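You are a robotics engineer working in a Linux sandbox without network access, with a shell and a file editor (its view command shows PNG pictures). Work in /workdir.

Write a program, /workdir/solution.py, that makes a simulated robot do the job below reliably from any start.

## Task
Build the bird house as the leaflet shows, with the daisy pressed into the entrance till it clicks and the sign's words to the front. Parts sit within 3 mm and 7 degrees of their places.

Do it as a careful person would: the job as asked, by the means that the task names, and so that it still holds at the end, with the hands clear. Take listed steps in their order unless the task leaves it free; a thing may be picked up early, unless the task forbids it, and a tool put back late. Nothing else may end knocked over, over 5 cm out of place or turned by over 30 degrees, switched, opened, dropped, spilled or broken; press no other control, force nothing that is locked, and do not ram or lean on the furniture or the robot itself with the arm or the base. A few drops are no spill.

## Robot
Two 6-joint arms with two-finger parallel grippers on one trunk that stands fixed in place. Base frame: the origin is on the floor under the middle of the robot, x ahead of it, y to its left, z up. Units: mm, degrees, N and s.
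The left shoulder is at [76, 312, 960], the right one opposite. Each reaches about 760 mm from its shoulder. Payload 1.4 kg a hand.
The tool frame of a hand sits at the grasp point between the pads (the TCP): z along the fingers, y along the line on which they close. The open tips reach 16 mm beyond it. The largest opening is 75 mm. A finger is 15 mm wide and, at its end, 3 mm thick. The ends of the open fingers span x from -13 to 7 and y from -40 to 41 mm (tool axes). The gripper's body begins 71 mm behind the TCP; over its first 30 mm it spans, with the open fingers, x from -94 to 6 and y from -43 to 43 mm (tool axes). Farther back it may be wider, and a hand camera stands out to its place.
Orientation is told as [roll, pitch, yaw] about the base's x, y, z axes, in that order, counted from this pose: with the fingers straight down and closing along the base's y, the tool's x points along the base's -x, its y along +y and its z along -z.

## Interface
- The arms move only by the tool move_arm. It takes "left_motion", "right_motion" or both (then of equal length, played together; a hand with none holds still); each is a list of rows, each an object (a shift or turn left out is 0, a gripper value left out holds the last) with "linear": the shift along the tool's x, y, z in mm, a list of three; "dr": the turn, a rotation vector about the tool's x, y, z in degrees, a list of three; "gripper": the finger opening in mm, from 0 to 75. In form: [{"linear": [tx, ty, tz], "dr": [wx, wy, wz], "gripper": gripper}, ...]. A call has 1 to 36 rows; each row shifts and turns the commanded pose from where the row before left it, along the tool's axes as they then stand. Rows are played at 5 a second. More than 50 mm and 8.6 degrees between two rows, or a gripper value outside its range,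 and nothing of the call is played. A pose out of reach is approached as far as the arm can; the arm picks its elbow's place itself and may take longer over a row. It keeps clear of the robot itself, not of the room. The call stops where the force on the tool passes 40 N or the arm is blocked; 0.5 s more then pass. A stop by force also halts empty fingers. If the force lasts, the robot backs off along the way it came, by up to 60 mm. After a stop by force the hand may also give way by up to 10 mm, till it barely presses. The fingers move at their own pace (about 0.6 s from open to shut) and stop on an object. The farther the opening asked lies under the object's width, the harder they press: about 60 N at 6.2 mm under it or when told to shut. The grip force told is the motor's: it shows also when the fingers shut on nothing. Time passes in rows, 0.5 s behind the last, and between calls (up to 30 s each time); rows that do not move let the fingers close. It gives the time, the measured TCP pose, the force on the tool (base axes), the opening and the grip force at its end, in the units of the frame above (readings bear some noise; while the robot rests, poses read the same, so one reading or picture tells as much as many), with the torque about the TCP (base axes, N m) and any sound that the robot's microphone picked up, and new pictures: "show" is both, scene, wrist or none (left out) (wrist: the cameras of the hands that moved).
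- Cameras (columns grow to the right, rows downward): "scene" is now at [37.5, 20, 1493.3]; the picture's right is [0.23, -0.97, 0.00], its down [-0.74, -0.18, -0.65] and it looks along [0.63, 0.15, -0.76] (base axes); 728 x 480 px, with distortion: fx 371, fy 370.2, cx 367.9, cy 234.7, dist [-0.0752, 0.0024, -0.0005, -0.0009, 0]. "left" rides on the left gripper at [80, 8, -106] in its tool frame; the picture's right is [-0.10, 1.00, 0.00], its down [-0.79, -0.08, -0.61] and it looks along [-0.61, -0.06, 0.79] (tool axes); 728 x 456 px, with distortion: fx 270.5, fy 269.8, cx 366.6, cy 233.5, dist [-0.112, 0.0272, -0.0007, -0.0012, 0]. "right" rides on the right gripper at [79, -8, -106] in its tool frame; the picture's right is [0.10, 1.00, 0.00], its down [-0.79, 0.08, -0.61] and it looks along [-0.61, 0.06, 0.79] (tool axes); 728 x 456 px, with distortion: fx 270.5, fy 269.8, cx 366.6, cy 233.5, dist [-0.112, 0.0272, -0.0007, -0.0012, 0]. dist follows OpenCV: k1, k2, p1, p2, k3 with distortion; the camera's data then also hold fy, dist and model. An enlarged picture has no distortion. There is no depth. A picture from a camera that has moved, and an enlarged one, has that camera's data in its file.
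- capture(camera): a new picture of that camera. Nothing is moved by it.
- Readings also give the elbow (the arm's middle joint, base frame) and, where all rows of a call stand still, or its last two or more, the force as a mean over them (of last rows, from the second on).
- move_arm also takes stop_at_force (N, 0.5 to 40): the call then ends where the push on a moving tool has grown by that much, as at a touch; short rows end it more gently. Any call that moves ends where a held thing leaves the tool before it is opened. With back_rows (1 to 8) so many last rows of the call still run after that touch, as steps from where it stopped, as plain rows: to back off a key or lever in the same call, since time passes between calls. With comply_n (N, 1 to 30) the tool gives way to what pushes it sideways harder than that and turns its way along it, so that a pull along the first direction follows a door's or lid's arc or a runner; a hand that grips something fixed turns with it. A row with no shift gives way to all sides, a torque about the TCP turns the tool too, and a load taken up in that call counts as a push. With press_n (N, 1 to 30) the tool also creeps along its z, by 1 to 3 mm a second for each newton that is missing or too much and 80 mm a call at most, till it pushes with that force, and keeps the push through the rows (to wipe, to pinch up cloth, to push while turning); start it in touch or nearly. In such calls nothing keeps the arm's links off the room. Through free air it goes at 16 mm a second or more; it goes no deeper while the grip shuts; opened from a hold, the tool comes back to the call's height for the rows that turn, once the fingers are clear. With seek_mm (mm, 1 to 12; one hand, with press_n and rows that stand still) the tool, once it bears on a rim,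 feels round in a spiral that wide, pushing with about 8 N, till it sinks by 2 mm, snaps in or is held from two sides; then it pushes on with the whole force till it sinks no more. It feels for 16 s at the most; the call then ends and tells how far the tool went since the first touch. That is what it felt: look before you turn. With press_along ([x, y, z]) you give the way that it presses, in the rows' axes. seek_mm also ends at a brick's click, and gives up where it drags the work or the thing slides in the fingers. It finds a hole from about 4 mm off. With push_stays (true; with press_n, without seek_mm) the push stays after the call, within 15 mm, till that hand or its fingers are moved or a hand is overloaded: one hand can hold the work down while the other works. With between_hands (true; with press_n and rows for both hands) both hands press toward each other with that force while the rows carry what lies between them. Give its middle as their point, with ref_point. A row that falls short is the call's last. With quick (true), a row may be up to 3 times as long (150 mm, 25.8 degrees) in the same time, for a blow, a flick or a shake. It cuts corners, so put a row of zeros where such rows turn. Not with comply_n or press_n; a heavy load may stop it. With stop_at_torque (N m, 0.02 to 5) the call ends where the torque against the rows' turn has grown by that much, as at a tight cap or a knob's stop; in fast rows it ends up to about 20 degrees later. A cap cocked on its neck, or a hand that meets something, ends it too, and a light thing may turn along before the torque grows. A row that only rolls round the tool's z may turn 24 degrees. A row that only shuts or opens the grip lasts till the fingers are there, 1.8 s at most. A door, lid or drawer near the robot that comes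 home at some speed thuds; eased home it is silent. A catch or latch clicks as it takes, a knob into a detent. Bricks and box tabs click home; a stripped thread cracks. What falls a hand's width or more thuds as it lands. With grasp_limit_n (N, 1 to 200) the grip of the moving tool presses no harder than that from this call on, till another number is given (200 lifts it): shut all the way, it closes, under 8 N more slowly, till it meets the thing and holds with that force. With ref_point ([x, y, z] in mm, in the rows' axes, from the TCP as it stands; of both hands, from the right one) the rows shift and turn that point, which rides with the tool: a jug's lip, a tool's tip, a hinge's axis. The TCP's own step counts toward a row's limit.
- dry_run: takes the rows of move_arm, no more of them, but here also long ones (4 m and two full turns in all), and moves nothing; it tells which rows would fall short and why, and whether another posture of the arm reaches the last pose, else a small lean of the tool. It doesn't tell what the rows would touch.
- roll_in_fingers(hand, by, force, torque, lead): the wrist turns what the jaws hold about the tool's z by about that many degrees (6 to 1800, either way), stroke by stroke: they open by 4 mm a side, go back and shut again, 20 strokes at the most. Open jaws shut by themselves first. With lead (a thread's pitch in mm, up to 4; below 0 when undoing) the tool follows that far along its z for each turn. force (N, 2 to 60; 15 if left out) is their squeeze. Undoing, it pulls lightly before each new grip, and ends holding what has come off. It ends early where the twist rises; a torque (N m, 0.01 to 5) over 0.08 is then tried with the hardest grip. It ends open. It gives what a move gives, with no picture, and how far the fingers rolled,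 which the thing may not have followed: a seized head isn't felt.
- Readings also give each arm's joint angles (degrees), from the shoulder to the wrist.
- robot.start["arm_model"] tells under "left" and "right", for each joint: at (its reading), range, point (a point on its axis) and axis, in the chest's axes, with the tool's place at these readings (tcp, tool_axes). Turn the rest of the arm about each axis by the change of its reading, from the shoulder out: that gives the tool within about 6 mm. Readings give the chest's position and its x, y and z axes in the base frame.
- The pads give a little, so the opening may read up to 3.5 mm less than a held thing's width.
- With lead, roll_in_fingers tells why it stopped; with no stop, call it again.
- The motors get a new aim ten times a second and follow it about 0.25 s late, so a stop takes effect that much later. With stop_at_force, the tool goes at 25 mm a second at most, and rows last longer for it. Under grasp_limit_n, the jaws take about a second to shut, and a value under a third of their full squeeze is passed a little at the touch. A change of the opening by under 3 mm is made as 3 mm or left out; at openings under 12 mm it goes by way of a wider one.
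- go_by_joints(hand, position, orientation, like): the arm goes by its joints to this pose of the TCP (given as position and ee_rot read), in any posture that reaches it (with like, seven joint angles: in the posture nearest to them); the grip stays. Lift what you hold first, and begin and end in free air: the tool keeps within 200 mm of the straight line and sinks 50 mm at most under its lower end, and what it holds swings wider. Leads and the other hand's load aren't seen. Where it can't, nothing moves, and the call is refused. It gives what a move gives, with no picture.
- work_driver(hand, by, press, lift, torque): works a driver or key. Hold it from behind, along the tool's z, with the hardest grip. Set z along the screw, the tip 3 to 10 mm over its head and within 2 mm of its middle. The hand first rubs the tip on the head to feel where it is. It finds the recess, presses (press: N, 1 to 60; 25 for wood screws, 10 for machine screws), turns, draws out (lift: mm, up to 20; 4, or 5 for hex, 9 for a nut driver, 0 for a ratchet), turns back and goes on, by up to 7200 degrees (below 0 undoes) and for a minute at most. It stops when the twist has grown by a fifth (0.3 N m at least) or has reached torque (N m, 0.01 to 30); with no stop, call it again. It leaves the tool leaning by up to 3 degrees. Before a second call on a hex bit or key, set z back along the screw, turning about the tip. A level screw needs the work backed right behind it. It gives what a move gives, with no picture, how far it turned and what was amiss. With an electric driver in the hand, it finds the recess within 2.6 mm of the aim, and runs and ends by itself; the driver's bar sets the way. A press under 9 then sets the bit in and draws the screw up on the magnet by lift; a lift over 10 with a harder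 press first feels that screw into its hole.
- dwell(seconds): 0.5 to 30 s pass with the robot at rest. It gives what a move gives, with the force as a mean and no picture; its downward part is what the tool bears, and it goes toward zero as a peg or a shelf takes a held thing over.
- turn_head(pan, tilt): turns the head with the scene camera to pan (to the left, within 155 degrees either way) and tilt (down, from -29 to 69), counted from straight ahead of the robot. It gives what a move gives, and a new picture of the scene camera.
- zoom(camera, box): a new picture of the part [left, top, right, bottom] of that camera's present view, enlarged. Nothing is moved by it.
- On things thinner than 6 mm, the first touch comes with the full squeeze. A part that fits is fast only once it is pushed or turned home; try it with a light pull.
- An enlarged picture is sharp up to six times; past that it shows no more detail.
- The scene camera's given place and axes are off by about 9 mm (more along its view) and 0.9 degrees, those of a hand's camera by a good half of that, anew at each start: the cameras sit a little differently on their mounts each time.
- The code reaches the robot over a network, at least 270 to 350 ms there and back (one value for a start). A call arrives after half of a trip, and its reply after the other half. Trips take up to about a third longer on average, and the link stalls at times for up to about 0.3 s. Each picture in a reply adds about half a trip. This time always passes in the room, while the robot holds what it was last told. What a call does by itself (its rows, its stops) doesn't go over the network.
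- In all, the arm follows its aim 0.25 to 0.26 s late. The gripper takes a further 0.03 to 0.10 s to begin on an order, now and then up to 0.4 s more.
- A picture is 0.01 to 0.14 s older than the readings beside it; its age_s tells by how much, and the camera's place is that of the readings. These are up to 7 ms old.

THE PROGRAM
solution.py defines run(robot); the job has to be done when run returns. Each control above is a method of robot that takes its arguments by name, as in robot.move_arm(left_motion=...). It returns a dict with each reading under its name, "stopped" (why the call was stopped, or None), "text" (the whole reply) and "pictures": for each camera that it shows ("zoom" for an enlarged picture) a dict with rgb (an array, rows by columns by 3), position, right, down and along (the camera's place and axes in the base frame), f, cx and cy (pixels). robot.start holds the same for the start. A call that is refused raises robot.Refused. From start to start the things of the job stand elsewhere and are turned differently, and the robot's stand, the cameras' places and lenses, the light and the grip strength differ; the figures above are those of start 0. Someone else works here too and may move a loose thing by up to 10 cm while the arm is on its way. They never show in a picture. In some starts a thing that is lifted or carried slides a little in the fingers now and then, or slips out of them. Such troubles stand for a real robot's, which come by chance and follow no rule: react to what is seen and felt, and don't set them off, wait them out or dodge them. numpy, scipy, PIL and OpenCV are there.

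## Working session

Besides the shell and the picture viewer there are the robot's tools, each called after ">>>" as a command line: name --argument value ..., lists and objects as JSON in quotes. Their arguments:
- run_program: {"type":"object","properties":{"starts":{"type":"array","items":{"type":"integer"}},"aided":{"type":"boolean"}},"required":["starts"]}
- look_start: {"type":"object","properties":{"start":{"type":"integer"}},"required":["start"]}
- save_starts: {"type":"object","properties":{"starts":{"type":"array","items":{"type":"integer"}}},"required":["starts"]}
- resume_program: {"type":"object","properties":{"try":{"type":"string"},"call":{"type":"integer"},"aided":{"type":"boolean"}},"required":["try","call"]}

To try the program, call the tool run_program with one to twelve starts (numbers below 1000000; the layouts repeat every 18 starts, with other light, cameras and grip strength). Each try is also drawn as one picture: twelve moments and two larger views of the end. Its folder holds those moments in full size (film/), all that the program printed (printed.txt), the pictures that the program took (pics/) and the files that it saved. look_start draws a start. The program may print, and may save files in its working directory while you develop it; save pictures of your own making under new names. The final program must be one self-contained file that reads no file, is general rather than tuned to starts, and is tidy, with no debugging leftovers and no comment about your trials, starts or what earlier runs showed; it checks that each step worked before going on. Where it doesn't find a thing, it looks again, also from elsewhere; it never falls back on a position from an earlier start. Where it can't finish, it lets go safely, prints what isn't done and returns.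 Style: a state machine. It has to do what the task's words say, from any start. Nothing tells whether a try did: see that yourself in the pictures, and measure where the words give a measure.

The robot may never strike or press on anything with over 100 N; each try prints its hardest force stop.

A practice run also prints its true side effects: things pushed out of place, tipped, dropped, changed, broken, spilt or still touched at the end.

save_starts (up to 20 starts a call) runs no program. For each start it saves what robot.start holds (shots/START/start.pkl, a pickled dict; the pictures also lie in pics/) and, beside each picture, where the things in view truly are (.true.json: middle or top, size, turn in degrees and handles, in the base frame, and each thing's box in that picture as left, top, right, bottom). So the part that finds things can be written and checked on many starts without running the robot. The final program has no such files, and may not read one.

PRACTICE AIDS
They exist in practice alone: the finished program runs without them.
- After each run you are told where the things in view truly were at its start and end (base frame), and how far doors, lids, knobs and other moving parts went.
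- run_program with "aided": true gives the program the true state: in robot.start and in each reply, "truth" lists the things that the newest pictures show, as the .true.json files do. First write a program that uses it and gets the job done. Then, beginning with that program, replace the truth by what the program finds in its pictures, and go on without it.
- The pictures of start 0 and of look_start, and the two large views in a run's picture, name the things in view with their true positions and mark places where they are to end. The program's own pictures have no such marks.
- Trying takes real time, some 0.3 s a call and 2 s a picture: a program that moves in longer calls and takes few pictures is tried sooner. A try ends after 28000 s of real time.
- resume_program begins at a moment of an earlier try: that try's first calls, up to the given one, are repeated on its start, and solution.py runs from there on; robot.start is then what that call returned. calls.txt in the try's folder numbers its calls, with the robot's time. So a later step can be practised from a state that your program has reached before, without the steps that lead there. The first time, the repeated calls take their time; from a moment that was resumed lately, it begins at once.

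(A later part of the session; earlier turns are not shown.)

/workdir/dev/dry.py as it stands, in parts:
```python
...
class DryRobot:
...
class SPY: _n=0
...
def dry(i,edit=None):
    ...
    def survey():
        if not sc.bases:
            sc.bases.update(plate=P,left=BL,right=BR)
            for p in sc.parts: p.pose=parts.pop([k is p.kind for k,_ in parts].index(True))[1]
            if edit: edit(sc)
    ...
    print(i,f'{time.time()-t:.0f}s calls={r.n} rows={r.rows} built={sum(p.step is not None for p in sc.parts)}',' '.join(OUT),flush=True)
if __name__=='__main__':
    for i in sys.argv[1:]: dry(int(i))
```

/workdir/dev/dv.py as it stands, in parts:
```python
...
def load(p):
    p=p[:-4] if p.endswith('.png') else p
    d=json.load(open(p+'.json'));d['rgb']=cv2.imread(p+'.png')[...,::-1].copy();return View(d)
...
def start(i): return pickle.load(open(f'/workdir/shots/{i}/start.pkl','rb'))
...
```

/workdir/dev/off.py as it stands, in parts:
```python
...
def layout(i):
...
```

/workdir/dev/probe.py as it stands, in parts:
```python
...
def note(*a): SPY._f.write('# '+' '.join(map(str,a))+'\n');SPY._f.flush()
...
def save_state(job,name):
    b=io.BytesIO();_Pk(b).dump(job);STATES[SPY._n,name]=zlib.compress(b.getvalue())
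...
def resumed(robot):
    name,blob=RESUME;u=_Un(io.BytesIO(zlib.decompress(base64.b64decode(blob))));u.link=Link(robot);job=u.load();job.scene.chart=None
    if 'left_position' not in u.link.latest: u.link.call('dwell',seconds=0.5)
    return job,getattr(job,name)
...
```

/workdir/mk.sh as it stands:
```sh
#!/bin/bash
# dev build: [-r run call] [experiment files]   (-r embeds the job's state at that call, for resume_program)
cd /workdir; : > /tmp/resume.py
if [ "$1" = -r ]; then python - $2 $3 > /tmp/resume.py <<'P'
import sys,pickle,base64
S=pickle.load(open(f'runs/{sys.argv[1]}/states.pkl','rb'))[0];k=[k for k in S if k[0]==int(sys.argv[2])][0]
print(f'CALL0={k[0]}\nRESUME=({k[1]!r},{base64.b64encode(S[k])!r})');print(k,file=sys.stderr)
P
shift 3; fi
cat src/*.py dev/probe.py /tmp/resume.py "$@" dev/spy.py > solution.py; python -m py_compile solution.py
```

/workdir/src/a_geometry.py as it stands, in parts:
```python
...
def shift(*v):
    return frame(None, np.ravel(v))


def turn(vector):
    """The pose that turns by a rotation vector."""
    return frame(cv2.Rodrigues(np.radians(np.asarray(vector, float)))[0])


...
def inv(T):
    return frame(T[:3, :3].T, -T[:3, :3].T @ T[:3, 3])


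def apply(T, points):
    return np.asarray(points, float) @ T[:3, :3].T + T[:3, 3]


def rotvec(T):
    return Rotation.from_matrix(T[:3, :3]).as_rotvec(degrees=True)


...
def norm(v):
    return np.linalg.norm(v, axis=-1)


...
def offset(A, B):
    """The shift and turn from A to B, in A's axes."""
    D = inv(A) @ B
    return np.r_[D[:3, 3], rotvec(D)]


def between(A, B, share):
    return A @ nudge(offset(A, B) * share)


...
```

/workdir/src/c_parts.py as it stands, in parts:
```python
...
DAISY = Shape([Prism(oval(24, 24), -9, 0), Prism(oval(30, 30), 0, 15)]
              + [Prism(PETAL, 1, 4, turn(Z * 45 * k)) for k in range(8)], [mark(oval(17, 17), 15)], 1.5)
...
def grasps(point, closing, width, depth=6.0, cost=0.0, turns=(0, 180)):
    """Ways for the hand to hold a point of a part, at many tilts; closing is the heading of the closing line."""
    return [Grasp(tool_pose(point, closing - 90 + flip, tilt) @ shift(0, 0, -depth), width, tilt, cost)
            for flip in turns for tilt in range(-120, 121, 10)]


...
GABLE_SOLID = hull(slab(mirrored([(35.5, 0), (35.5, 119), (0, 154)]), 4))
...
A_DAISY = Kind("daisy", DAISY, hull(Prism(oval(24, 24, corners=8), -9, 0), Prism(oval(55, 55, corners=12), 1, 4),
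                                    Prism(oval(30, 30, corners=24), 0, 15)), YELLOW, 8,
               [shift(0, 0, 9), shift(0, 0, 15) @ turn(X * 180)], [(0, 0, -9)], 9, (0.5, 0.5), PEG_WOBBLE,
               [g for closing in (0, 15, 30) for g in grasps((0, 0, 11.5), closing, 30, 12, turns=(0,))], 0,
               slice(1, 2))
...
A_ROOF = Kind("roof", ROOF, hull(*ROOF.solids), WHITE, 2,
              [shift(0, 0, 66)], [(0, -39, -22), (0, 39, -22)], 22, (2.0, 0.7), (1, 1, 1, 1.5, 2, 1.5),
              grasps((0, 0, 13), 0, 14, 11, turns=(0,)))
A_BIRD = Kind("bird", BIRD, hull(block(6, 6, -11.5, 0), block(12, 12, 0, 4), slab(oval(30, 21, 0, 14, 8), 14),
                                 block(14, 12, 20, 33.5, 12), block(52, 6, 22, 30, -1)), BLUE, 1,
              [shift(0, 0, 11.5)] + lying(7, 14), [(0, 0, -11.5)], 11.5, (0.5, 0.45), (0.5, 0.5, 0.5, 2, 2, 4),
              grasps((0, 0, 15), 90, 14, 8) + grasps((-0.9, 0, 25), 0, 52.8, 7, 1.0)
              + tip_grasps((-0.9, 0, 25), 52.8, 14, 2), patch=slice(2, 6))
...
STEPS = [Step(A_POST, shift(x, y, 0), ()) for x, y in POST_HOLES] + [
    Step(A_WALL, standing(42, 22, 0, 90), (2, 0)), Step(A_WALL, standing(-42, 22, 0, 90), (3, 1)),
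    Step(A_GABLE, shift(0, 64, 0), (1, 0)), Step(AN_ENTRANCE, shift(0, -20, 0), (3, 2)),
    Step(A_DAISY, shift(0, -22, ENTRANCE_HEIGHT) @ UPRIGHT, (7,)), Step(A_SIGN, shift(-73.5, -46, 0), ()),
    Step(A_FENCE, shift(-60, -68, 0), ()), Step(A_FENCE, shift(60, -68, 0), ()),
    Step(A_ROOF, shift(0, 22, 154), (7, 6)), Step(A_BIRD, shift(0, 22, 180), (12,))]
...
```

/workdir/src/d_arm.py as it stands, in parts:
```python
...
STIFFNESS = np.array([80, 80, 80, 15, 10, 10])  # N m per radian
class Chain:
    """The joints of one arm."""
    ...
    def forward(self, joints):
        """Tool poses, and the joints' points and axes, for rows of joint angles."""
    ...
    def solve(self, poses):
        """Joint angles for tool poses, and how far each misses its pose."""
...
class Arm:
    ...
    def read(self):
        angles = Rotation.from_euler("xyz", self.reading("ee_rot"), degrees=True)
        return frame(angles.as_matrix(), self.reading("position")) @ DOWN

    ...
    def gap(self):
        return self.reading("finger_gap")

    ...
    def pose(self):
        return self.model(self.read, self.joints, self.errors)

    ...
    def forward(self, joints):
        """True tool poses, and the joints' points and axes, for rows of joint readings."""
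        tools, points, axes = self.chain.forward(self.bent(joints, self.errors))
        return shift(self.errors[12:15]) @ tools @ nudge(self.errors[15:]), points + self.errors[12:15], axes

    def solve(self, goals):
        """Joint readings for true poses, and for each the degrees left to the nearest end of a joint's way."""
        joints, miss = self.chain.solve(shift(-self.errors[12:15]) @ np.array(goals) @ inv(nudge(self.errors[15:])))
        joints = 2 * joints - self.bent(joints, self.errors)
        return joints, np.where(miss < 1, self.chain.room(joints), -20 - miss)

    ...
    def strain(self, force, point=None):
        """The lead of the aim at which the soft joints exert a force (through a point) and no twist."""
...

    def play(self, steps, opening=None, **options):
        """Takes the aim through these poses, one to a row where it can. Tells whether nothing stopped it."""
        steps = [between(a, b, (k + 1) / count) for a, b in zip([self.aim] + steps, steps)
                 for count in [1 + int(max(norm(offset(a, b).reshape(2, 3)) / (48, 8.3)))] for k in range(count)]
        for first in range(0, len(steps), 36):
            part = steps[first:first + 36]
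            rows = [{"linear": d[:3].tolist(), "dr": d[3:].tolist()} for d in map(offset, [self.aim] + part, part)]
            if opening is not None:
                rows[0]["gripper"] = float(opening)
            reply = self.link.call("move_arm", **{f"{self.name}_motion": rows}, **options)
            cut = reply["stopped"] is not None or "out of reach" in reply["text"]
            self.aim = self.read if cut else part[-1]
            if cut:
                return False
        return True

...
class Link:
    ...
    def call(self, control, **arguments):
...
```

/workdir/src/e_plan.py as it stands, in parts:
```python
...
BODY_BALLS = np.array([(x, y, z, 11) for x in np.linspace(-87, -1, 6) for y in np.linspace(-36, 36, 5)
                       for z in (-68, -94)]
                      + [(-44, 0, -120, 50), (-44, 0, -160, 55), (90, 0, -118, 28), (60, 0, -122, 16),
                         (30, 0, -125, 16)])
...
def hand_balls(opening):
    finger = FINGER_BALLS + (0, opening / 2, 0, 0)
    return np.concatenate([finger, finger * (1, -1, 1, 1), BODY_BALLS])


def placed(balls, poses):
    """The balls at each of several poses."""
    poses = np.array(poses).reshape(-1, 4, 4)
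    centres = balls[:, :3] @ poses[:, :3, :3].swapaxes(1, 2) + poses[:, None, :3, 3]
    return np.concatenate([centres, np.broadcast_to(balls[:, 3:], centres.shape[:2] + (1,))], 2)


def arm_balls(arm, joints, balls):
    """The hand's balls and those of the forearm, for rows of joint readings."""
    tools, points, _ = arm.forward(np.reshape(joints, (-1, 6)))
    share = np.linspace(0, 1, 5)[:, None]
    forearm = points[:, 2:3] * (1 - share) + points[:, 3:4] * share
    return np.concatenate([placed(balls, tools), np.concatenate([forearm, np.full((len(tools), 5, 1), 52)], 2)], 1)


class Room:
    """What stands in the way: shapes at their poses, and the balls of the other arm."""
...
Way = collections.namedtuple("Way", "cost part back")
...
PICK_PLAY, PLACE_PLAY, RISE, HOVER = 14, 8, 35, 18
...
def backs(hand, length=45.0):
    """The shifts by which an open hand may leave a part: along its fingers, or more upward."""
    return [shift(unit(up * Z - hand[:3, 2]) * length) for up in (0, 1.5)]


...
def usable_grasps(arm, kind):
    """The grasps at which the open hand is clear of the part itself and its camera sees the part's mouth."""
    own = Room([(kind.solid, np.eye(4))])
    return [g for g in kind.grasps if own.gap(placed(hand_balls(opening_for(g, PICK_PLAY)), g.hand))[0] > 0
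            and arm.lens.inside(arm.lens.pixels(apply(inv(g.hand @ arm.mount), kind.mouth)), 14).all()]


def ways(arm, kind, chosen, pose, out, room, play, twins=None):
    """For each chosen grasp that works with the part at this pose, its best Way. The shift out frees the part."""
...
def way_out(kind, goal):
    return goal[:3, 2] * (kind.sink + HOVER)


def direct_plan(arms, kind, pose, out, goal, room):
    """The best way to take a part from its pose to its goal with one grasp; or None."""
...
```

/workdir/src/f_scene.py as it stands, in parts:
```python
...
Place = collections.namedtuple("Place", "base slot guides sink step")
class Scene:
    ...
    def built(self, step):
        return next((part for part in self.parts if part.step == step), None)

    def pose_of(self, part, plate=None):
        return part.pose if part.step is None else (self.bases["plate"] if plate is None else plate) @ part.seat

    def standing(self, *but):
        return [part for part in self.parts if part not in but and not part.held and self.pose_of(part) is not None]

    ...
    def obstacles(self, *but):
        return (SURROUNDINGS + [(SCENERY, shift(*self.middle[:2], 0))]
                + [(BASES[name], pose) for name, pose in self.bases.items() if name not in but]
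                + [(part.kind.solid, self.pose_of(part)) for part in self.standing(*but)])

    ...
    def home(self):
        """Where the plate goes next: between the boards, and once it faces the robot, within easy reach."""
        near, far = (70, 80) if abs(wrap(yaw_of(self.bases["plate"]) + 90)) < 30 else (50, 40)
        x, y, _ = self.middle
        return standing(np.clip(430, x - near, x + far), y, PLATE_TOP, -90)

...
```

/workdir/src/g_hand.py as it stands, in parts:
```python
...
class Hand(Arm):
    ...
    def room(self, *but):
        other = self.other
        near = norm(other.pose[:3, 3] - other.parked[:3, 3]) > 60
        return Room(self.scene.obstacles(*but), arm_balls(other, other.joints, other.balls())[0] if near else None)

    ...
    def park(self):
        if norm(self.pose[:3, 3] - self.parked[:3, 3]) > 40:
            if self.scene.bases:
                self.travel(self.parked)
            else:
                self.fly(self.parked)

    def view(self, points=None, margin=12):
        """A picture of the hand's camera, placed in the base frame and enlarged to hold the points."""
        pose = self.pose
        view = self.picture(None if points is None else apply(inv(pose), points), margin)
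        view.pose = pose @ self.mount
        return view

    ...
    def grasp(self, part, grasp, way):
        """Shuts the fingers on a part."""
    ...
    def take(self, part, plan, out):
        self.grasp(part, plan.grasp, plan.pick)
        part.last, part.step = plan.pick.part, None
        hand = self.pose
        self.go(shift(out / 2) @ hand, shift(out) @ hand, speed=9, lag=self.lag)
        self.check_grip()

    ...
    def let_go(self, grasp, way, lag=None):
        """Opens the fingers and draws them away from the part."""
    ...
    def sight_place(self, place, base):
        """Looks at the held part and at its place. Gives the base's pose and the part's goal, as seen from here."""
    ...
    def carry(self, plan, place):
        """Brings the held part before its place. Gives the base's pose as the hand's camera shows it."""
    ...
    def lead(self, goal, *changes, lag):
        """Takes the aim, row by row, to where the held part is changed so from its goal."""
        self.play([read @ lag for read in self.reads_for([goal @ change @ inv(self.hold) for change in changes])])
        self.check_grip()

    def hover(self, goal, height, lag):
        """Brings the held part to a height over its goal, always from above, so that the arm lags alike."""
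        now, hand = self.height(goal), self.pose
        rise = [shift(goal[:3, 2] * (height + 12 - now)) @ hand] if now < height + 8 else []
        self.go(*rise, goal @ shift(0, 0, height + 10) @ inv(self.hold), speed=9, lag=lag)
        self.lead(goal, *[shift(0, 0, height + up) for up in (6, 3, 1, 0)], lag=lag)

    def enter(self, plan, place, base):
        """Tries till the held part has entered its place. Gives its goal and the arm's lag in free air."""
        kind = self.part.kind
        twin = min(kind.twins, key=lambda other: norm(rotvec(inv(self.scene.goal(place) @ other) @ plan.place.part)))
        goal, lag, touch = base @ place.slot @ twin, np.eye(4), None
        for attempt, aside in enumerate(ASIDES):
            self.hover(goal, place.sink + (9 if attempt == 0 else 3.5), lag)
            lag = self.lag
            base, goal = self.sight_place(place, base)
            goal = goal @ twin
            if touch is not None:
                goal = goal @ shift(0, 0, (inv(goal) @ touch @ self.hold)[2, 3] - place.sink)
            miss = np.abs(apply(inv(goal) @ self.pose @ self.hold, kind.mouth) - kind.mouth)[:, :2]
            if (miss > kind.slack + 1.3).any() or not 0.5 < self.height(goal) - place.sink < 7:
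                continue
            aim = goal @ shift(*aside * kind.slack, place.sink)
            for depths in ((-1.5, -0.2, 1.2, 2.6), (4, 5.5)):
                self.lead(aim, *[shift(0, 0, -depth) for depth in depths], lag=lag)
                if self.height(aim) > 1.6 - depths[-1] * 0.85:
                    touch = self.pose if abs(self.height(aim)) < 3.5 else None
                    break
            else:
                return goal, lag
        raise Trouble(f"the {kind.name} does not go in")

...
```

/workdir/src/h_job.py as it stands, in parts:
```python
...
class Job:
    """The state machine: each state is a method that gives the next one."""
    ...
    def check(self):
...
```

>>> resume_program --try "014_start0" --call 239

```text
start 0: the program ran to its end; ended at 753 s after 193 calls; force stops 0; side effects: none; picture: runs/017_start0/film.png
truly, at the start (base frame, mm): lawn plate middle [487.0, 36.0, 758.0], turned -91.0 degrees; corner post middle [377.0, 444.0, 812.0], turned -96.0 degrees; corner post middle [370.0, 374.0, 812.0], turned -96.0 degrees; corner post middle [362.0, 304.0, 812.0], turned -96.0 degrees; corner post middle [355.0, 235.0, 812.0], turned -96.0 degrees; side wall middle [462.0, 395.0, 806.0], turned -96.0 degrees; side wall middle [449.0, 265.0, 806.0], turned -96.0 degrees; plain gable middle [572.0, 384.0, 833.0], turned -96.0 degrees; entrance gable middle [558.0, 254.0, 833.0], turned -96.0 degrees; pitched roof middle [573.0, -189.0, 802.0], turned -89.0 degrees; picket fence middle [382.0, -154.0, 782.0], turned -89.0 degrees; picket fence middle [385.0, -254.0, 782.0], turned -89.0 degrees; garden sign middle [467.0, -332.0, 800.0], turned -89.0 degrees; wooden bird middle [582.0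, -333.0, 779.0], turned -89.0 degrees; daisy ring middle [467.0, -214.0, 768.0], turned -94.0 degrees; art brush middle [340.0, -540.0, 755.0], turned -90.0 degrees
truly, at the end (base frame, mm): lawn plate middle [423.0, 49.0, 758.0], turned -88.0 degrees; corner post middle [404.0, 6.0, 811.0], turned -88.0 degrees; corner post middle [485.0, 93.0, 811.0], turned -178.0 degrees; corner post middle [488.0, 9.0, 811.0], turned -87.0 degrees; corner post middle [401.0, 90.0, 811.0], turned -88.0 degrees; side wall middle [443.0, 92.0, 816.0], turned -177.0 degrees; side wall middle [446.0, 8.0, 816.0], turned -177.0 degrees; plain gable middle [486.0, 51.0, 843.0], turned -88.0 degrees; entrance gable middle [402.0, 49.0, 843.0], turned -88.0 degrees; pitched roof middle [573.0, -189.0, 802.0], turned -89.0 degrees; picket fence middle [382.0, -154.0, 782.0], turned -89.0 degrees; picket fence middle [385.0, -254.0, 782.0], turned -89.0 degrees; garden sign middle [467.0, -332.0, 800.0], turned -89.0 degrees; wooden bird middle [582.0, -333.0, 779.0], turned -89.0 degrees; daisy ring middle [467.0, -214.0, 768.0], turned -94.0 degrees; art brush middle [340.0, -540.0, 755.0], turned -90.0 degrees
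side wall 4 0.8 [-0.29 -0.05 -0.06  0.2  -0.73 -0.47] 281
side wall 5 0.78 [-0.14  0.01  0.05 -0.12 -0.75 -0.55] 328
plain gable 6 0.66 [-0.01  0.69 -0.08  0.16 -0.17 -0.12] 380
entrance gable 7 0.75 [-0.92 -0.48  0.42  0.23  0.02 -0.64] 432
cpu 32.417895511 calls 432 t 752.1
```

```bash
cd /workdir; grep -E "^#" runs/017_start0/spy.txt | cut -c1-120; python dev/show.py 017_start0 $(grep -E "capture|zoom" runs/017_start0/spy.txt | awk '$1>395{print $1}' | head -2) $(grep -E "capture|zoom" runs/017_start0/spy.txt | awk '{print $1}' | tail -2)
```

```text
# choose post 2
# pick side wall 4
# carry side wall 4
#   mouth [[-3.7, 1.1, 42.4], [-3.7, 1.2, 42.0]] rot [0.2 0.3 0.1] lag [-3.6 -1.2 -0.9  0.3 -0.2  0. ]
# insert side wall 4
#   lead 109.0 -> [ -3.3   1.1 102.5   0.5   0.6  -0. ]
#   mouth [[-3.6, 0.6, 2.7], [-3.6, 0.7, 1.8]] rot [ 0.5  0.8 -0. ] lag [-5.4 -0.3 -4.4  0.4 -0.6 -0.3]
#   lead 103.5 -> [ -0.5  -1.6 104.4  -0.    0.   -0. ]
#   mouth [[0.1, -1.5, 4.5], [0.1, -1.5, 4.7]] rot [ 0.  -0.2 -0. ] lag [-5.4  1.3 -3.4  0.4 -0.6 -0.3]
#   lead -2.6 -> [ 0.2 -0.4 -1.4 -0.  -0.3  0. ]
#   lead -5.5 -> [-0.   0.2 -4.9  0.  -0.2  0.1]
#   push_home True [-2.2 -1.   2.9 -0.3 -0.3 -0.2]
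# check side wall 4
# survey side wall 4
# choose side wall 4
# pick side wall 5
# carry side wall 5
#   mouth [[-2.2, -0.7, 41.1], [-2.2, -0.8, 40.8]] rot [ 0.2  0.2 -0.1] lag [-4.   0.3 -3.4  0.4 -0.3 -0. ]
# insert side wall 5
#   lead 109.0 -> [ -2.3  -0.9 107.8   0.2   0.1  -0. ]
#   mouth [[-1.5, -1.1, 8.5], [-1.5, -1.2, 8.3]] rot [ 0.2  0.1 -0. ] lag [-2.4  1.3  0.1  0.2 -0.1 -0.1]
#   lead 103.5 -> [  0.2  -0.8 102.9  -0.1  -0.1   0. ]
#   mouth [[-0.4, -1.3, 2.9], [-0.4, -1.3, 3.0]] rot [-0.1 -0.1 -0.1] lag [-2.7  2.  -0.5  0.1 -0.  -0.1]
#   lead -2.6 -> [-0.7 -0.1 -1.8 -0.1 -0.  -0.1]
#   lead -5.5 -> [ 0.2 -0.1 -4.3 -0.1 -0.1  0. ]
#   push_home True [-1.7 -0.8  1.7 -0.2  0.1 -0.3]
# check side wall 5
# survey side wall 5
# choose side wall 5
# pick plain gable 6
# carry plain gable 6
#   mouth [[1.5, 1.0, 40.0], [1.5, 0.8, 39.7]] rot [ 1.2  0.2 -0.1] lag [-3.3  1.8 -1.1 -0.1 -0.5 -0.3]
# insert plain gable 6
#   lead 109.0 -> [ -1.1   2.5 101.8   0.4  -0.5  -0. ]
#   mouth [[2.5, -3.5, 2.1], [2.5, -3.9, 1.4]] rot [-0.4  0.7 -0.4] lag [-4.9  2.2 -5.5  0.4 -0.4 -0.3]
#   lead 103.5 -> [  0.3   0.6 103.    0.1  -0.   -0. ]
#   mouth [[-0.5, -0.6, 3.5], [-0.5, -0.4, 3.5]] rot [0.  0.  0.2] lag [-5.5  2.  -5.7  0.4 -0.5 -0.3]
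#   lead -2.6 -> [ 0.3  0.1 -1.5 -0.1 -0.   0.2]
#   lead -5.5 -> [ 0.4 -0.6 -3.3 -0.1  0.1  0.2]
#   push_home True [-0.8  1.7  4.  -0.1  0.3 -0. ]
# check plain gable 6
# survey plain gable 6
# choose plain gable 6
# pick entrance gable 7
# carry entrance gable 7
#   mouth [[0.2, -5.0, 43.0], [0.2, -4.1, 42.5]] rot [-0.6  0.4  0.8] lag [-3.2 -0.2 -1.5  0.3 -0.7 -0.1]
# insert entrance gable 7
#   lead 109.0 -> [  1.   -2.9 104.1  -0.4   0.3   0.1]
#   mouth [[1.2, -3.0, 4.7], [1.2, -2.1, 4.4]] rot [-0.4  0.3  0.8] lag [-4.3  1.7 -3.1  0.3 -0.4 -0.1]
#   lead 103.5 -> [  0.6  -0.6 103.3  -0.1   0.1  -0.2]
#   mouth [[0.0, -0.2, 3.2], [0.0, -0.6, 3.1]] rot [-0.1  0.1 -0.3] lag [-4.8  2.4 -3.1  0.3 -0.5 -0.3]
#   lead -2.6 -> [-0.6 -0.2 -2.8 -0.2  0.   0.1]
#   lead -5.5 -> [-0.8  0.3 -5.4 -0.   0.1 -0. ]
#   push_home True [-1.1 -0.7  1.2 -0.   0.1 -0.3]
# check entrance gable 7
```

View /workdir/dev/v.png

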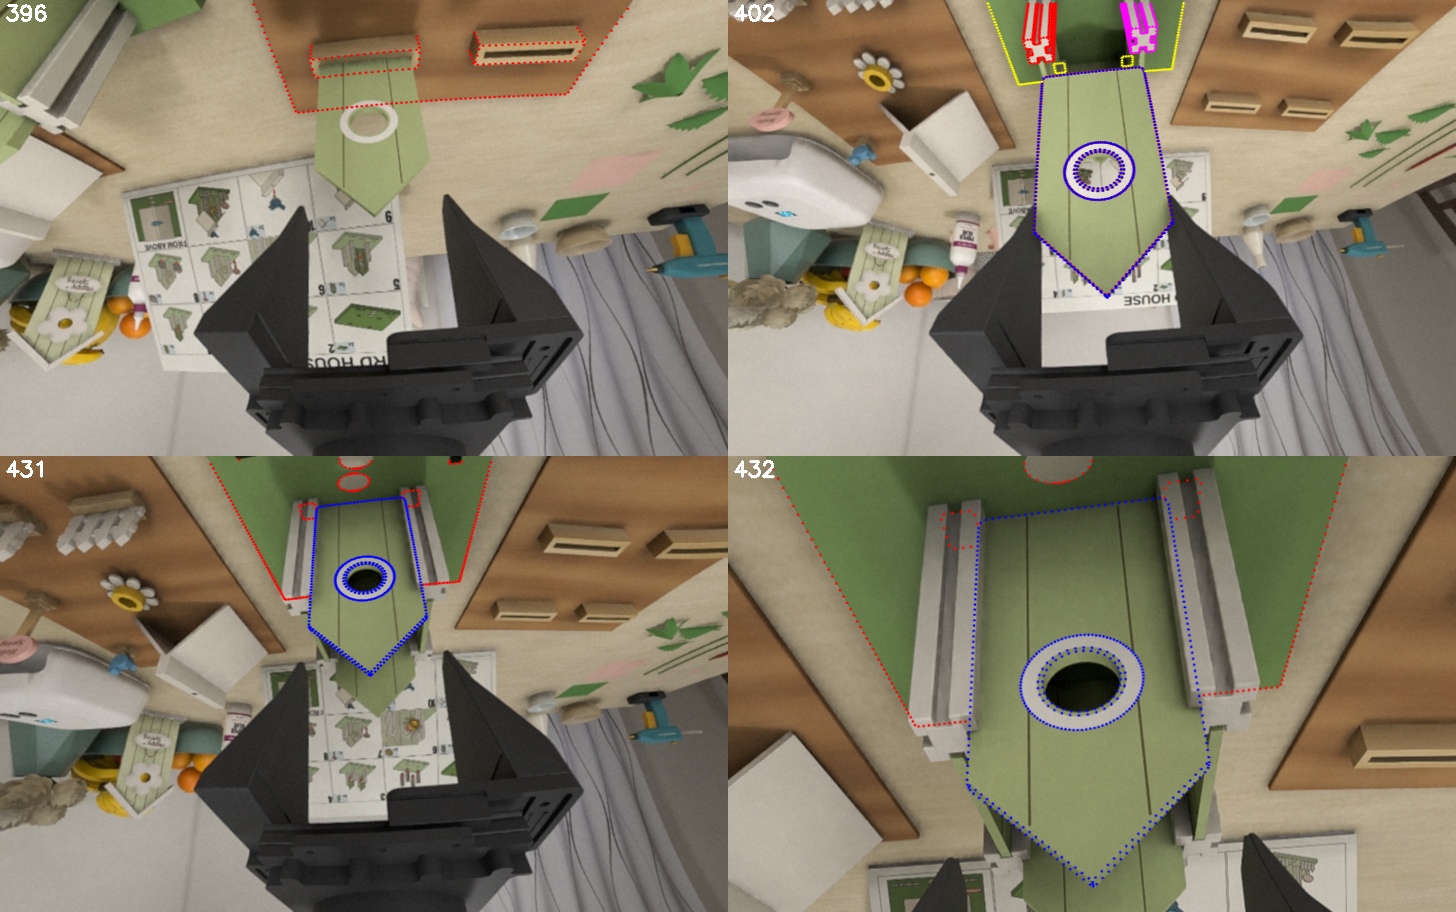

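```bash
cd /workdir && cat dev/off.py | head -50; cat dry.sh; cat > dev/t5.py <<'E'
exec(open('/workdir/dev/dry.py').read().split("if __name__")[0])
def setup(i,upto=8,yaw=-90,dx=0):
    r=DryRobot(i);job=Job(r);sc=job.scene;P,BL,BR,parts=layout(i)
    if not any(k is A_BIRD for k,_ in parts): parts.append((A_BIRD,BR@shift(100,85,12)))
    if not any(k is A_ROOF for k,_ in parts): parts.append((A_ROOF,BR@shift(-45,80,66)))
    if not any(k is A_DAISY for k,_ in parts): parts.append((A_DAISY,BR@shift(-30,-30,9)))
    sc.bases.update(plate=P,left=BL,right=BR)
    for p in sc.parts: p.pose=parts.pop([k is p.kind for k,_ in parts].index(True))[1]
    sc.bases['plate']=standing(0,0,0,-90);H=sc.home();sc.bases['plate']=shift(dx,0,0)@H@turn(Z*(yaw+90))
    for k in range(upto): sc.parts[k].step,sc.parts[k].seat=k,STEPS[k].slot
    for h in job.hands: h.park()
    return job,sc
if __name__=='__main__':
  for i in range(18):
    job,sc=setup(i);L,R=job.hands;d=sc.parts[8];goal=sc.bases['plate']@STEPS[8].slot
    out=f"{i} plate {sc.bases['plate'][:2,3].round()} daisy {d.pose[:2,3].round()} "
    for h in (R,L):
        us=usable_grasps(h,A_DAISY);room=h.room(d)
        pk=ways(h,A_DAISY,range(len(us)),d.pose,Z*35,room,PICK_PLAY);pl=ways(h,A_DAISY,range(len(us)),goal,way_out(A_DAISY,goal),room,PLACE_PLAY)
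        out+=f" {h.name[0]} pick {sorted({us[k].tilt for k in pk})} place {sorted({us[k].tilt for k in pl})}"
    print(out)
E
OMP_NUM_THREADS=1 python dev/t5.py; python - <<'E'
exec(open('/workdir/dev/off.py').read())
s=start(0);c=Chain(s['arm_model']['right'],np.array(s['chest position']));print(c.range);print(apply(inv(c.tool),c.points));print(c.axes@c.tool[:3,:3])
E
```

```text
exec(open('/workdir/dev/dv.py').read())
class FR:
    def __init__(s,i): s.start=start(i)
KN={'corner post':A_POST,'side wall':A_WALL,'plain gable':A_GABLE,'entrance gable':AN_ENTRANCE,'daisy ring':A_DAISY,'garden sign':A_SIGN,'picket fence':A_FENCE,'pitched roof':A_ROOF,'wooden bird':A_BIRD}
def true_pose(t):
    k=KN[t['name']]
    if k is A_BIRD and t['tilt']>60: return standing(*t['centre'],t['yaw'])@turn(X*90)@shift(0.9,0,-11)
    T=standing(t['centre'][0],t['centre'][1],t['foot_top_z'][0]-k.shape.points[:,2].min(),t['yaw'])
    return T@shift(.9,0,0) if k is A_BIRD else T
def layout(i):
    T=truth(i);parts=[(KN[n],true_pose(t)) for n in KN for t in T.get(n,[])]
    t=T['lawn plate'][0];P=standing(*t['centre'][:2],766,t['yaw'])
    g=[p for k,p in parts if k is AN_ENTRANCE][0];BL=standing(g[0,3],g[1,3],756,yaw_of(g))@shift(-65,-90,0)
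    s=[p for k,p in parts if k is A_SIGN]
    if s: BR=standing(s[0][0,3],s[0][1,3],756,yaw_of(s[0]))@shift(-95,30,0)
    else: BR=shift(0,-590,0)@BL
    for side,B in (('left',BL),('right',BR)):
        for k,p,_ in HOLDERS[side]:
            Q=B@shift(p)
            if k is not A_BIRD and not any(norm(q[:2,3]-Q[:2,3])<20 for _,q in parts): parts.append((k,Q))
    return P,BL,BR,parts
def arms(i):
    l=Link(FR(i));return {h:Arm(l,h) for h in ('left','right')}

def sim(i,P2,only=None):
    P,BL,BR,parts=layout(i);A=arms(i);mid=(BL[:3,3]+BR[:3,3])/2
    fixed=SURROUNDINGS+[(SCENERY,shift(mid[0],mid[1],0)),(BOARDS['left'],BL),(BOARDS['right'],BR),(PLATE,P2)];done=[];out=[]
    for k,slot,_ in STEPS:
        c=[n for n,(kk,_) in enumerate(parts) if kk is k]
        if not c: out.append((k.name,None));done.append((k.solid,P2@slot));continue
        c.sort(key=lambda n:abs(parts[n][1][1,3]))
        if only is None or k in only:
            pl=[]
            for n in c[:2]:
                room=Room(fixed+done+[(kk.solid,q) for m,(kk,q) in enumerate(parts) if m!=n])
                p=direct_plan(sorted(A.values(),key=lambda a:norm(a.shoulder-parts[n][1][:3,3])),k,parts[n][1],Z*RISE,P2@slot,room)
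                if p: pl.append((p.cost,n,p))
                if p and p.cost<3: break
            out.append((k.name,min(pl)[2] if pl else False));c=[min(pl)[1]] if pl else c
        parts.pop(c[0])
        done.append((k.solid,P2@slot))
    return out
def brief(out): return ' '.join(n[:3]+('?' if p is None else ' XX' if p is False else f':{p.arm.name[0].upper()}{p.grasp.width:.0f}/{p.grasp.tilt}({p.cost:.1f})') for n,p in out)
cd /workdir; export OMP_NUM_THREADS=1
a=();b=();n=0;for i in "$@"; do if ((n++%2)); then a+=($i); else b+=($i); fi; done
python dev/dry.py ${a[@]} > /tmp/a0 2>&1 & python dev/dry.py ${b[@]} > /tmp/a1 2>&1; wait; cat /tmp/a0 /tmp/a1
0 plate [430.  46.] daisy [ 467. -214.]  r pick [-30, -20, -10, 0, 10, 20, 30] place [-30, -20] l pick [] place [-30, -20]
1 plate [430.  55.] daisy [ 386. -142.]  r pick [-30, -20, -10, 0, 10, 20, 30] place [-30, -20] l pick [-30, -20, -10, 20, 30] place [-30, -20]
2 plate [463. 101.] daisy [ 494. -148.]  r pick [-30, -20, -10, 0, 10, 20, 30] place [-30, -20, -10] l pick [] place [-30, -20]
3 plate [420.  19.] daisy [ 325. -214.]  r pick [-30, -20, -10, 0, 10, 20, 30] place [-30, -20] l pick [30] place [-30, -20]
4 plate [430.  21.] daisy [ 354. -225.]  r pick [-30, -20, -10, 0, 10, 20, 30] place [-30, -20] l pick [30] place [-30, -20]
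5 plate [430.  95.] daisy [ 412. -183.]  r pick [-30, -20, -10, 0, 10, 20, 30] place [-30, -20] l pick [30] place [-30, -20]
6 plate [428.  -3.] daisy [ 199. -391.]  r pick [-30, -20] place [-30, -20] l pick [] place [-30, -20]
7 plate [430. -50.] daisy [ 350. -466.]  r pick [-30, -20, -10, 0, 10, 20, 30] place [-30, -20] l pick [] place [-30, -20]
8 plate [478.  57.] daisy [ 505. -170.]  r pick [-30, -20, -10, 0, 10, 20, 30] place [-30, -20, -10] l pick [] place [-30, -20, -10]
9 plate [430.  -4.] daisy [ 426. -289.]  r pick [-30, -20, -10, 0, 10, 20, 30] place [-30, -20] l pick [] place [-30, -20]
10 plate [430.  59.] daisy [ 473. -212.]  r pick [-30, -20, -10, 0, 10, 20, 30] place [-30, -20] l pick [] place [-30, -20]
11 plate [465.  -8.] daisy [ 501. -268.]  r pick [-30, -20, -10, 0, 10, 20, 30] place [-30, -20, -10] l pick [] place [-30, -20, -10]
12 plate [419.  47.] daisy [ 260. -373.]  r pick [-30, -20, -10, 0, 10, 20, 30] place [-30, -20] l pick [] place [-30, -20]
13 plate [430. -51.] daisy [ 351. -286.]  r pick [-30, -20, -10, 0, 10, 20, 30] place [-30, -20] l pick [] place [-30, -20]
14 plate [430.   5.] daisy [ 380. -409.]  r pick [-30, -20, -10, 0, 10, 20, 30] place [-30, -20] l pick [] place [-30, -20]
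15 plate [430.  67.] daisy [371. -95.]  r pick [-30, -20, -10, 0, 10, 20, 30] place [-30, -20] l pick [-10, 0, 10, 20, 30] place [-30, -20]
16 plate [430. -53.] daisy [ 326. -338.]  r pick [-30, -20, -10, 0, 10, 20, 30] place [-30, -20] l pick [] place [-30, -20]
17 plate [430.  17.] daisy [ 359. -200.]  r pick [-30, -20, -10, 0, 10, 20, 30] place [-30, -20] l pick [30] place [-30, -20]
[[-148.  173.]
 [ -88.  118.]
 [   2.  175.]
 [ -88.   88.]
 [   2.  178.]
 [-118.  118.]]
[[ 207.17  152.7    68.39]
 [ 189.96  141.98   27.6 ]
 [ 172.8   128.86 -235.47]
 [ -43.65   -0.54 -240.32]
 [ -77.89  -20.2  -166.31]
 [ -44.07    0.04 -131.02]]
[[ 0.   -0.01 -1.  ]
 [-0.51  0.86 -0.01]
 [-0.51  0.86 -0.01]
 [-0.51  0.86 -0.01]
 [ 0.86  0.51  0.  ]
 [-0.   -0.    1.  ]]
```

```bash
cd /workdir && cat > dev/t6.py <<'E'
exec(open('/workdir/dev/t5.py').read().split("if __name__=='__main__':")[0])
def virt(h,q,F):
    T,p,ax=h.forward(q[None]);return q+np.degrees(np.cross(ax[0],(T[0,:3,3]-p[0])/1000)@F/STIFFNESS)
def bgap(a,b): return (norm(a[:,None,:3]-b[None,:,:3])-a[:,None,3]-b[None,:,3]).min()
for i in map(int,sys.argv[1:]):
    job,sc=setup(i);L,R=job.hands;d=sc.parts[8];P=sc.bases['plate'];goal=P@STEPS[8].slot;G=P@STEPS[7].slot
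    us=usable_grasps(R,A_DAISY);room=R.room(d);rs=[]
    for k,g in enumerate(us):
        if g.tilt>0: continue
        for n,tw in enumerate(A_DAISY.twins):
            w=ways(R,A_DAISY,[k],goal,way_out(A_DAISY,goal),room,PLACE_PLAY,[tw])
            if w:
                H=w[k].part@g.hand;q,s=R.solve([H]);roll=np.degrees(np.arctan2(H[2,1],H[1,1]))
                qv=virt(R,q[0],X*20)
                rs.append((g.tilt,round(roll),round(s[0]),round(R.chain.room(qv[None])[0]),np.r_[arm_balls(R,q,hand_balls(38))[0],placed(A_DAISY.balls,goal)[0]],arm_balls(R,qv,BODY_BALLS)[0]))
    print(i,[r[:4] for r in rs])
    room=L.room(sc.parts[7]);own=Room([(GABLE_SOLID,G)]);res=[]
    for px,pz in ((0,126),(-10,124),(-20,120),(-24,116),(0,132),(10,126)):
        for g in grasps((px,0,pz),90,4):
            H=G@g.hand
            if H[2,2]>0: continue
            q,s=L.solve([H])
            if s[0]<5: continue
            b=arm_balls(L,q,hand_balls(14))
            if room.gap(b)[0]<1 or own.gap(b)[0]<0: continue
            qv=virt(L,q[0],np.array([-14,0,-15]));bv=arm_balls(L,qv,BODY_BALLS)[0];b=arm_balls(L,q,hand_balls(4))[0]
            best=max((min(bgap(b,r[4]),8)+0.01*bgap(bv,r[5]),round(bgap(b,r[4]),1),round(bgap(bv,r[5])),r[:2]) for r in rs)
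            res.append((best[0],(px,pz),g.tilt,H[:3,2].round(1).tolist(),H[:3,0].round(1).tolist(),round(s[0]),round(L.chain.room(qv[None])[0]),best[1:]))
    for r in sorted(res,key=lambda r:-r[0])[:7]: print('   ',r[1:])
E
OMP_NUM_THREADS=1 python dev/t6.py 0 2 7 12
```

```text
0 [(-20, 0, 32, 26), (-20, 30, 39, 34), (-20, -15, 26, 21), (-20, 15, 38, 30), (-20, -30, 20, 17), (-30, 45, 35, 29), (-30, 0, 40, 31), (-30, -45, 19, 11), (-30, 30, 44, 43), (-30, -15, 33, 24), (-30, 15, 47, 37), (-30, -30, 26, 18)]
    ((0, 132), 90, [0.0, -1.0, -0.0], [-0.0, 0.0, -1.0], 9, -2, (np.float64(8.8), 32, (-20, 15)))
    ((0, 132), 80, [0.0, -1.0, -0.2], [-0.0, 0.2, -1.0], 16, 12, (np.float64(10.9), 23, (-20, 15)))
    ((0, 132), 70, [0.0, -0.9, -0.3], [-0.0, 0.3, -0.9], 24, 24, (np.float64(11.5), 22, (-20, 30)))
    ((0, 132), 60, [0.0, -0.9, -0.5], [-0.0, 0.5, -0.9], 34, 34, (np.float64(8.0), 20, (-30, 45)))
    ((10, 126), 70, [0.0, -0.9, -0.3], [-0.0, 0.3, -0.9], 25, 24, (np.float64(8.5), 12, (-20, 30)))
    ((0, 132), -50, [-0.0, -0.8, -0.6], [-0.0, -0.6, 0.8], 5, 9, (np.float64(8.2), 8, (-20, 30)))
    ((0, 132), -40, [-0.0, -0.6, -0.8], [-0.0, -0.8, 0.6], 6, 9, (np.float64(8.2), -7, (-20, 30)))
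2 [(-10, 0, 26, 24), (-10, -15, 23, 22), (-10, 15, 30, 25), (-10, -30, 19, 20), (-20, 45, 34, 30), (-20, 0, 32, 26), (-20, -45, 15, 14), (-20, 30, 43, 34), (-20, -15, 27, 22), (-20, -60, 10, 11), (-20, 15, 38, 30), (-20, -30, 21, 18), (-30, 45, 44, 39), (-30, 0, 38, 31), (-30, 30, 49, 42), (-30, -15, 31, 25), (-30, 60, 26, 22), (-30, 15, 44, 37), (-30, -30, 21, 18)]
    ((0, 132), 80, [0.0, -1.0, -0.2], [-0.0, 0.2, -1.0], 9, 15, (np.float64(13.2), 28, (-10, 15)))
    ((0, 132), 60, [0.0, -0.9, -0.5], [-0.0, 0.5, -0.9], 30, 35, (np.float64(10.5), 27, (-20, 45)))
    ((0, 132), 70, [0.0, -0.9, -0.3], [-0.0, 0.3, -0.9], 19, 26, (np.float64(8.2), 26, (-30, 60)))
    ((0, 132), -40, [-0.0, -0.6, -0.8], [-0.0, -0.8, 0.6], 17, 21, (np.float64(8.2), 21, (-30, 60)))
    ((0, 132), 40, [0.0, -0.6, -0.8], [-0.0, 0.8, -0.6], 38, 27, (np.float64(8.2), 21, (-30, 60)))
    ((0, 132), -50, [-0.0, -0.8, -0.6], [-0.0, -0.6, 0.8], 19, 23, (np.float64(8.2), 19, (-20, 45)))
    ((10, 126), 80, [0.0, -1.0, -0.2], [-0.0, 0.2, -1.0], 10, 13, (np.float64(9.0), 17, (-10, 15)))
7 [(-20, 0, 34, 34), (-20, 30, 22, 18), (-20, -15, 32, 29), (-20, 15, 28, 31), (-20, -30, 25, 24), (-30, 45, 20, 17), (-30, 0, 41, 39), (-30, -45, 20, 16), (-30, 30, 25, 29), (-30, -15, 37, 31), (-30, -60, 13, 9), (-30, 15, 33, 36), (-30, -30, 28, 23)]
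    ((0, 132), 90, [0.0, -1.0, -0.0], [-0.0, 0.0, -1.0], 14, 12, (np.float64(8.8), 26, (-20, 15)))
    ((0, 132), 70, [0.0, -0.9, -0.3], [-0.0, 0.3, -0.9], 34, 28, (np.float64(11.5), 17, (-20, 30)))
    ((0, 132), 80, [0.0, -1.0, -0.2], [-0.0, 0.2, -1.0], 28, 19, (np.float64(11.2), 16, (-20, 30)))
    ((0, 132), 60, [0.0, -0.9, -0.5], [-0.0, 0.5, -0.9], 41, 37, (np.float64(8.0), 9, (-30, 45)))
    ((10, 126), 70, [0.0, -0.9, -0.3], [-0.0, 0.3, -0.9], 35, 29, (np.float64(8.5), 5, (-20, 30)))
    ((0, 132), 50, [0.0, -0.8, -0.6], [-0.0, 0.6, -0.8], 40, 43, (np.float64(9.2), -12, (-20, 30)))
    ((0, 132), 40, [0.0, -0.6, -0.8], [-0.0, 0.8, -0.6], 34, 37, (np.float64(8.2), -19, (-20, 30)))
12 [(-20, 0, 31, 24), (-20, -15, 25, 20), (-20, 15, 36, 29), (-30, 0, 39, 29), (-30, 30, 42, 42), (-30, -15, 32, 23), (-30, 15, 46, 36), (-30, -30, 25, 17)]
    ((0, 132), 90, [0.0, -1.0, -0.0], [-0.0, 0.0, -1.0], 7, -2, (np.float64(8.8), 33, (-20, 15)))
    ((0, 132), 80, [0.0, -1.0, -0.2], [-0.0, 0.2, -1.0], 16, 12, (np.float64(10.9), 24, (-20, 15)))
    ((0, 132), 70, [0.0, -0.9, -0.3], [-0.0, 0.3, -0.9], 24, 24, (np.float64(12.0), 10, (-20, 15)))
    ((10, 126), 70, [0.0, -0.9, -0.3], [-0.0, 0.3, -0.9], 25, 24, (np.float64(8.2), -1, (-20, 15)))
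    ((0, 132), 60, [0.0, -0.9, -0.5], [-0.0, 0.5, -0.9], 34, 34, (np.float64(10.5), -3, (-20, 15)))
    ((0, 132), 50, [0.0, -0.8, -0.6], [-0.0, 0.6, -0.8], 43, 43, (np.float64(9.2), -18, (-20, 15)))
    ((0, 132), -40, [-0.0, -0.6, -0.8], [-0.0, -0.8, 0.6], 5, 9, (np.float64(8.2), -23, (-20, 15)))
```

```bash
cd /workdir && python - <<'E'
p='src/d_arm.py';s=open(p).read()
s=s.replace('''            rows = [{"linear": d[:3].tolist(), "dr": d[3:].tolist()} for d in map(offset, [self.aim] + part, part)]
''','''            rows = self.motion(part)
''').replace('''    def play(self, steps, opening=None, **options):''','''    def motion(self, steps):
        return [{"linear": d[:3].tolist(), "dr": d[3:].tolist()} for d in map(offset, [self.aim] + steps, steps)]

    def play(self, steps, opening=None, **options):''')
open(p,'w').write(s)
p='src/g_hand.py';s=open(p).read()
s=s.replace("goal, lag, touch = base @ place.slot @ twin, np.eye(4), None","goal, lag, touch = base @ place.slot @ twin, self.lag, None").replace("(9 if attempt == 0 else 3.5)","(10 if attempt == 0 else 3.5)")
open(p,'w').write(s)
E
cat > dev/ex9.py <<'E'

def both(link,aims,n=4):
    m={f'{h.name}_motion':h.motion([between(h.aim,a,min(1,(k+1)/n)) for k in range(n+2)]) for h,a in aims.items()}
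    r=link.call('move_arm',**m)
    for h,a in aims.items(): h.aim=a
    return r
def run(robot):
    job,state=resumed(robot);sc=job.scene;L,R=job.hands
    job.check();job.survey()
    d=[p for p in sc.parts if p.kind is A_DAISY][0];G=sc.built(7)
    place=Place('plate',STEPS[8].slot,STEPS[8].guides,9,8);goal=sc.goal(place)
    Gp=sc.pose_of(G)
    g=[g for g in grasps((0,0,131),90,4) if abs(g.tilt)==70 and (Gp@g.hand)[1,2]<0 and (Gp@g.hand)[2,0]<0][0]
    q=L.solve([Gp@g.hand])[0]
    room=Room(sc.obstacles(d),arm_balls(L,q,hand_balls(14))[0])
    plan=direct_plan([R],A_DAISY,d.pose,Z*RISE,goal,room);print(plan.cost,plan.grasp.tilt,(plan.place.part@plan.grasp.hand).round(2))
    R.take(d,plan,Z*RISE)
    job.part,job.plan,job.place=d,plan,place
    L.grasp(G,g,Way(0,Gp,backs(Gp@g.hand)[0]));L.part,G.held=None,False
    job.base=R.carry(plan,place)
    twin=min(A_DAISY.twins,key=lambda o:norm(rotvec(inv(goal@o)@plan.place.part)))
    base=job.base;goal=base@place.slot@twin;lag=R.lag
    for up in (10,3.5):
        R.hover(goal,9+up,lag);lag=R.lag
        base,goal=R.sight_place(place,base);goal=goal@twin
    job.x=goal,lag,base
    note('ready');save_state(job,'insert')
    rest=L.aim;axis=goal[:3,2];l0=L.read
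    L.play([between(rest,rest@L.strain(-Z*14),s) for s in (.25,.5,.75,1,1)])
    print('down',L.read[:3,3]-l0[:3,3],L.force)
    for ds in ((10,8.5,7,6),(4.5,3),(1.5,0)):
        R.lead(goal,*[shift(0,0,x) for x in ds],lag=lag);print(ds,offset(goal,R.pose@R.hold),R.force,L.read[:3,3]-l0[:3,3])
    R.view(apply(goal,DAISY.points),40)
    home=R.aim
    for P in (3,6,9,12,15,18,21,24,27,18,9,0):
        r=both(job.link,{R:home@R.strain(-axis*P),L:rest@L.strain(-Z*14+axis*0.7*P)})
        print(P,offset(goal,R.pose@R.hold),R.force,'L',L.read[:3,3]-l0[:3,3],rotvec(inv(l0)@L.read),L.force,r['stopped'],[l for l in r['text'].split('\n') if not l.startswith(('time_s','left','right','chest','head pan'))])
    R.view(apply(goal,DAISY.points),40)
    L.play([between(L.aim,rest,s) for s in (.25,.5,.75,1,1)])
    R.let_go(plan.grasp,plan.place,lag);R.view(apply(goal,DAISY.points),40)
    L.let_go(g,Way(0,Gp,backs(Gp@g.hand)[0]));L.view()
E
grep -n "# check entrance" -B2 runs/017_start0/spy.txt | cut -c1-80;python -c "
import pickle;print(list(pickle.load(open('runs/017_start0/states.pkl','rb'))[0])[-3:])"
```

```text
244-429 move_arm {'left_motion': 1} t=749.7 p=[401.1, 44.8, 891.6] r=[0.0, -31.6
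245-430 move_arm {'left_motion': 8} t=752.1 p=[392.5, 46.1, 933.4] r=[-0.1, -31.
246:# check entrance gable 7
[(400, 'carry'), (403, 'insert'), (430, 'check')]
```

```bash
cd /workdir && ./mk.sh -r 017_start0 430 dev/ex9.py
```

```text
(430, 'check')
```

>>> resume_program --try "017_start0" --call 430

```text
start 0: the program ran to its end; ended at 829 s after 34 calls; force stops 0; side effects: house front is still touched; house daisy is still touched; picture: runs/018_start0/film.png
truly, at the start (base frame, mm): lawn plate middle [487.0, 36.0, 758.0], turned -91.0 degrees; corner post middle [377.0, 444.0, 812.0], turned -96.0 degrees; corner post middle [370.0, 374.0, 812.0], turned -96.0 degrees; corner post middle [362.0, 304.0, 812.0], turned -96.0 degrees; corner post middle [355.0, 235.0, 812.0], turned -96.0 degrees; side wall middle [462.0, 395.0, 806.0], turned -96.0 degrees; side wall middle [449.0, 265.0, 806.0], turned -96.0 degrees; plain gable middle [572.0, 384.0, 833.0], turned -96.0 degrees; entrance gable middle [558.0, 254.0, 833.0], turned -96.0 degrees; pitched roof middle [573.0, -189.0, 802.0], turned -89.0 degrees; picket fence middle [382.0, -154.0, 782.0], turned -89.0 degrees; picket fence middle [385.0, -254.0, 782.0], turned -89.0 degrees; garden sign middle [467.0, -332.0, 800.0], turned -89.0 degrees; wooden bird middle [582.0, -333.0, 779.0], turned -89.0 degrees; daisy ring middle [467.0, -214.0, 768.0], turned -94.0 degrees; art brush middle [340.0, -540.0, 755.0], turned -90.0 degrees
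truly, at the end (base frame, mm): lawn plate middle [423.0, 49.0, 758.0], turned -88.0 degrees; corner post middle [404.0, 6.0, 811.0], turned -90.0 degrees; corner post middle [485.0, 93.0, 811.0], turned -177.0 degrees; corner post middle [488.0, 9.0, 811.0], turned -86.0 degrees; corner post middle [401.0, 90.0, 811.0], turned -87.0 degrees; side wall middle [444.0, 92.0, 816.0], turned -178.0 degrees; side wall middle [446.0, 7.0, 816.0], turned -178.0 degrees; plain gable middle [582.0, 54.0, 752.0], turned -86.0 degrees; entrance gable middle [403.0, 49.0, 843.0], turned -89.0 degrees; pitched roof middle [573.0, -189.0, 802.0], turned -89.0 degrees; picket fence middle [382.0, -154.0, 782.0], turned -89.0 degrees; picket fence middle [385.0, -254.0, 782.0], turned -89.0 degrees; garden sign middle [467.0, -332.0, 800.0], turned -89.0 degrees; wooden bird middle [582.0, -333.0, 779.0], turned -89.0 degrees; daisy ring middle [349.0, 49.0, 849.0], turned 95.0 degrees; wall board middle [475.0, 328.0, 763.0], turned -96.0 degrees
entrance gable 7 0.77 [-0.62 -0.51  0.49  0.21  0.03 -0.94] 432
2.4988224729364026 -20 [[ -0.36  -0.03   0.93 389.77]
 [  0.46   0.87   0.2   47.4 ]
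 [ -0.81   0.5   -0.3  853.55]
 [  0.     0.     0.     1.  ]]
Traceback (most recent call last):
  File "solution.py", line 1908, in run
    try: _run(SPY)
         ~~~~^^^^^
  File "solution.py", line 1859, in run
    job.base=R.carry(plan,place)
             ~~~~~~~^^^^^^^^^^^^
  File "solution.py", line 1545, in carry
    base, _ = self.sight_place(place, known)
              ~~~~~~~~~~~~~~~~^^^^^^^^^^^^^^
  File "solution.py", line 1823, in _sight_place
    b,g=_sp(s,place,base);P=s.pose@s.hold;k=s.part.kind
        ~~~^^^^^^^^^^^^^^
  File "solution.py", line 1517, in sight_place
    self.sight_held(views)
    ~~~~~~~~~~~~~~~^^^^^^^
  File "solution.py", line 1498, in sight_held
    raise Trouble(f"the {part.kind.name} is not to be seen in the fingers")
<run_path>.Trouble: the daisy is not to be seen in the fingers
cpu 15.02802956 calls 464 t 827.5
```

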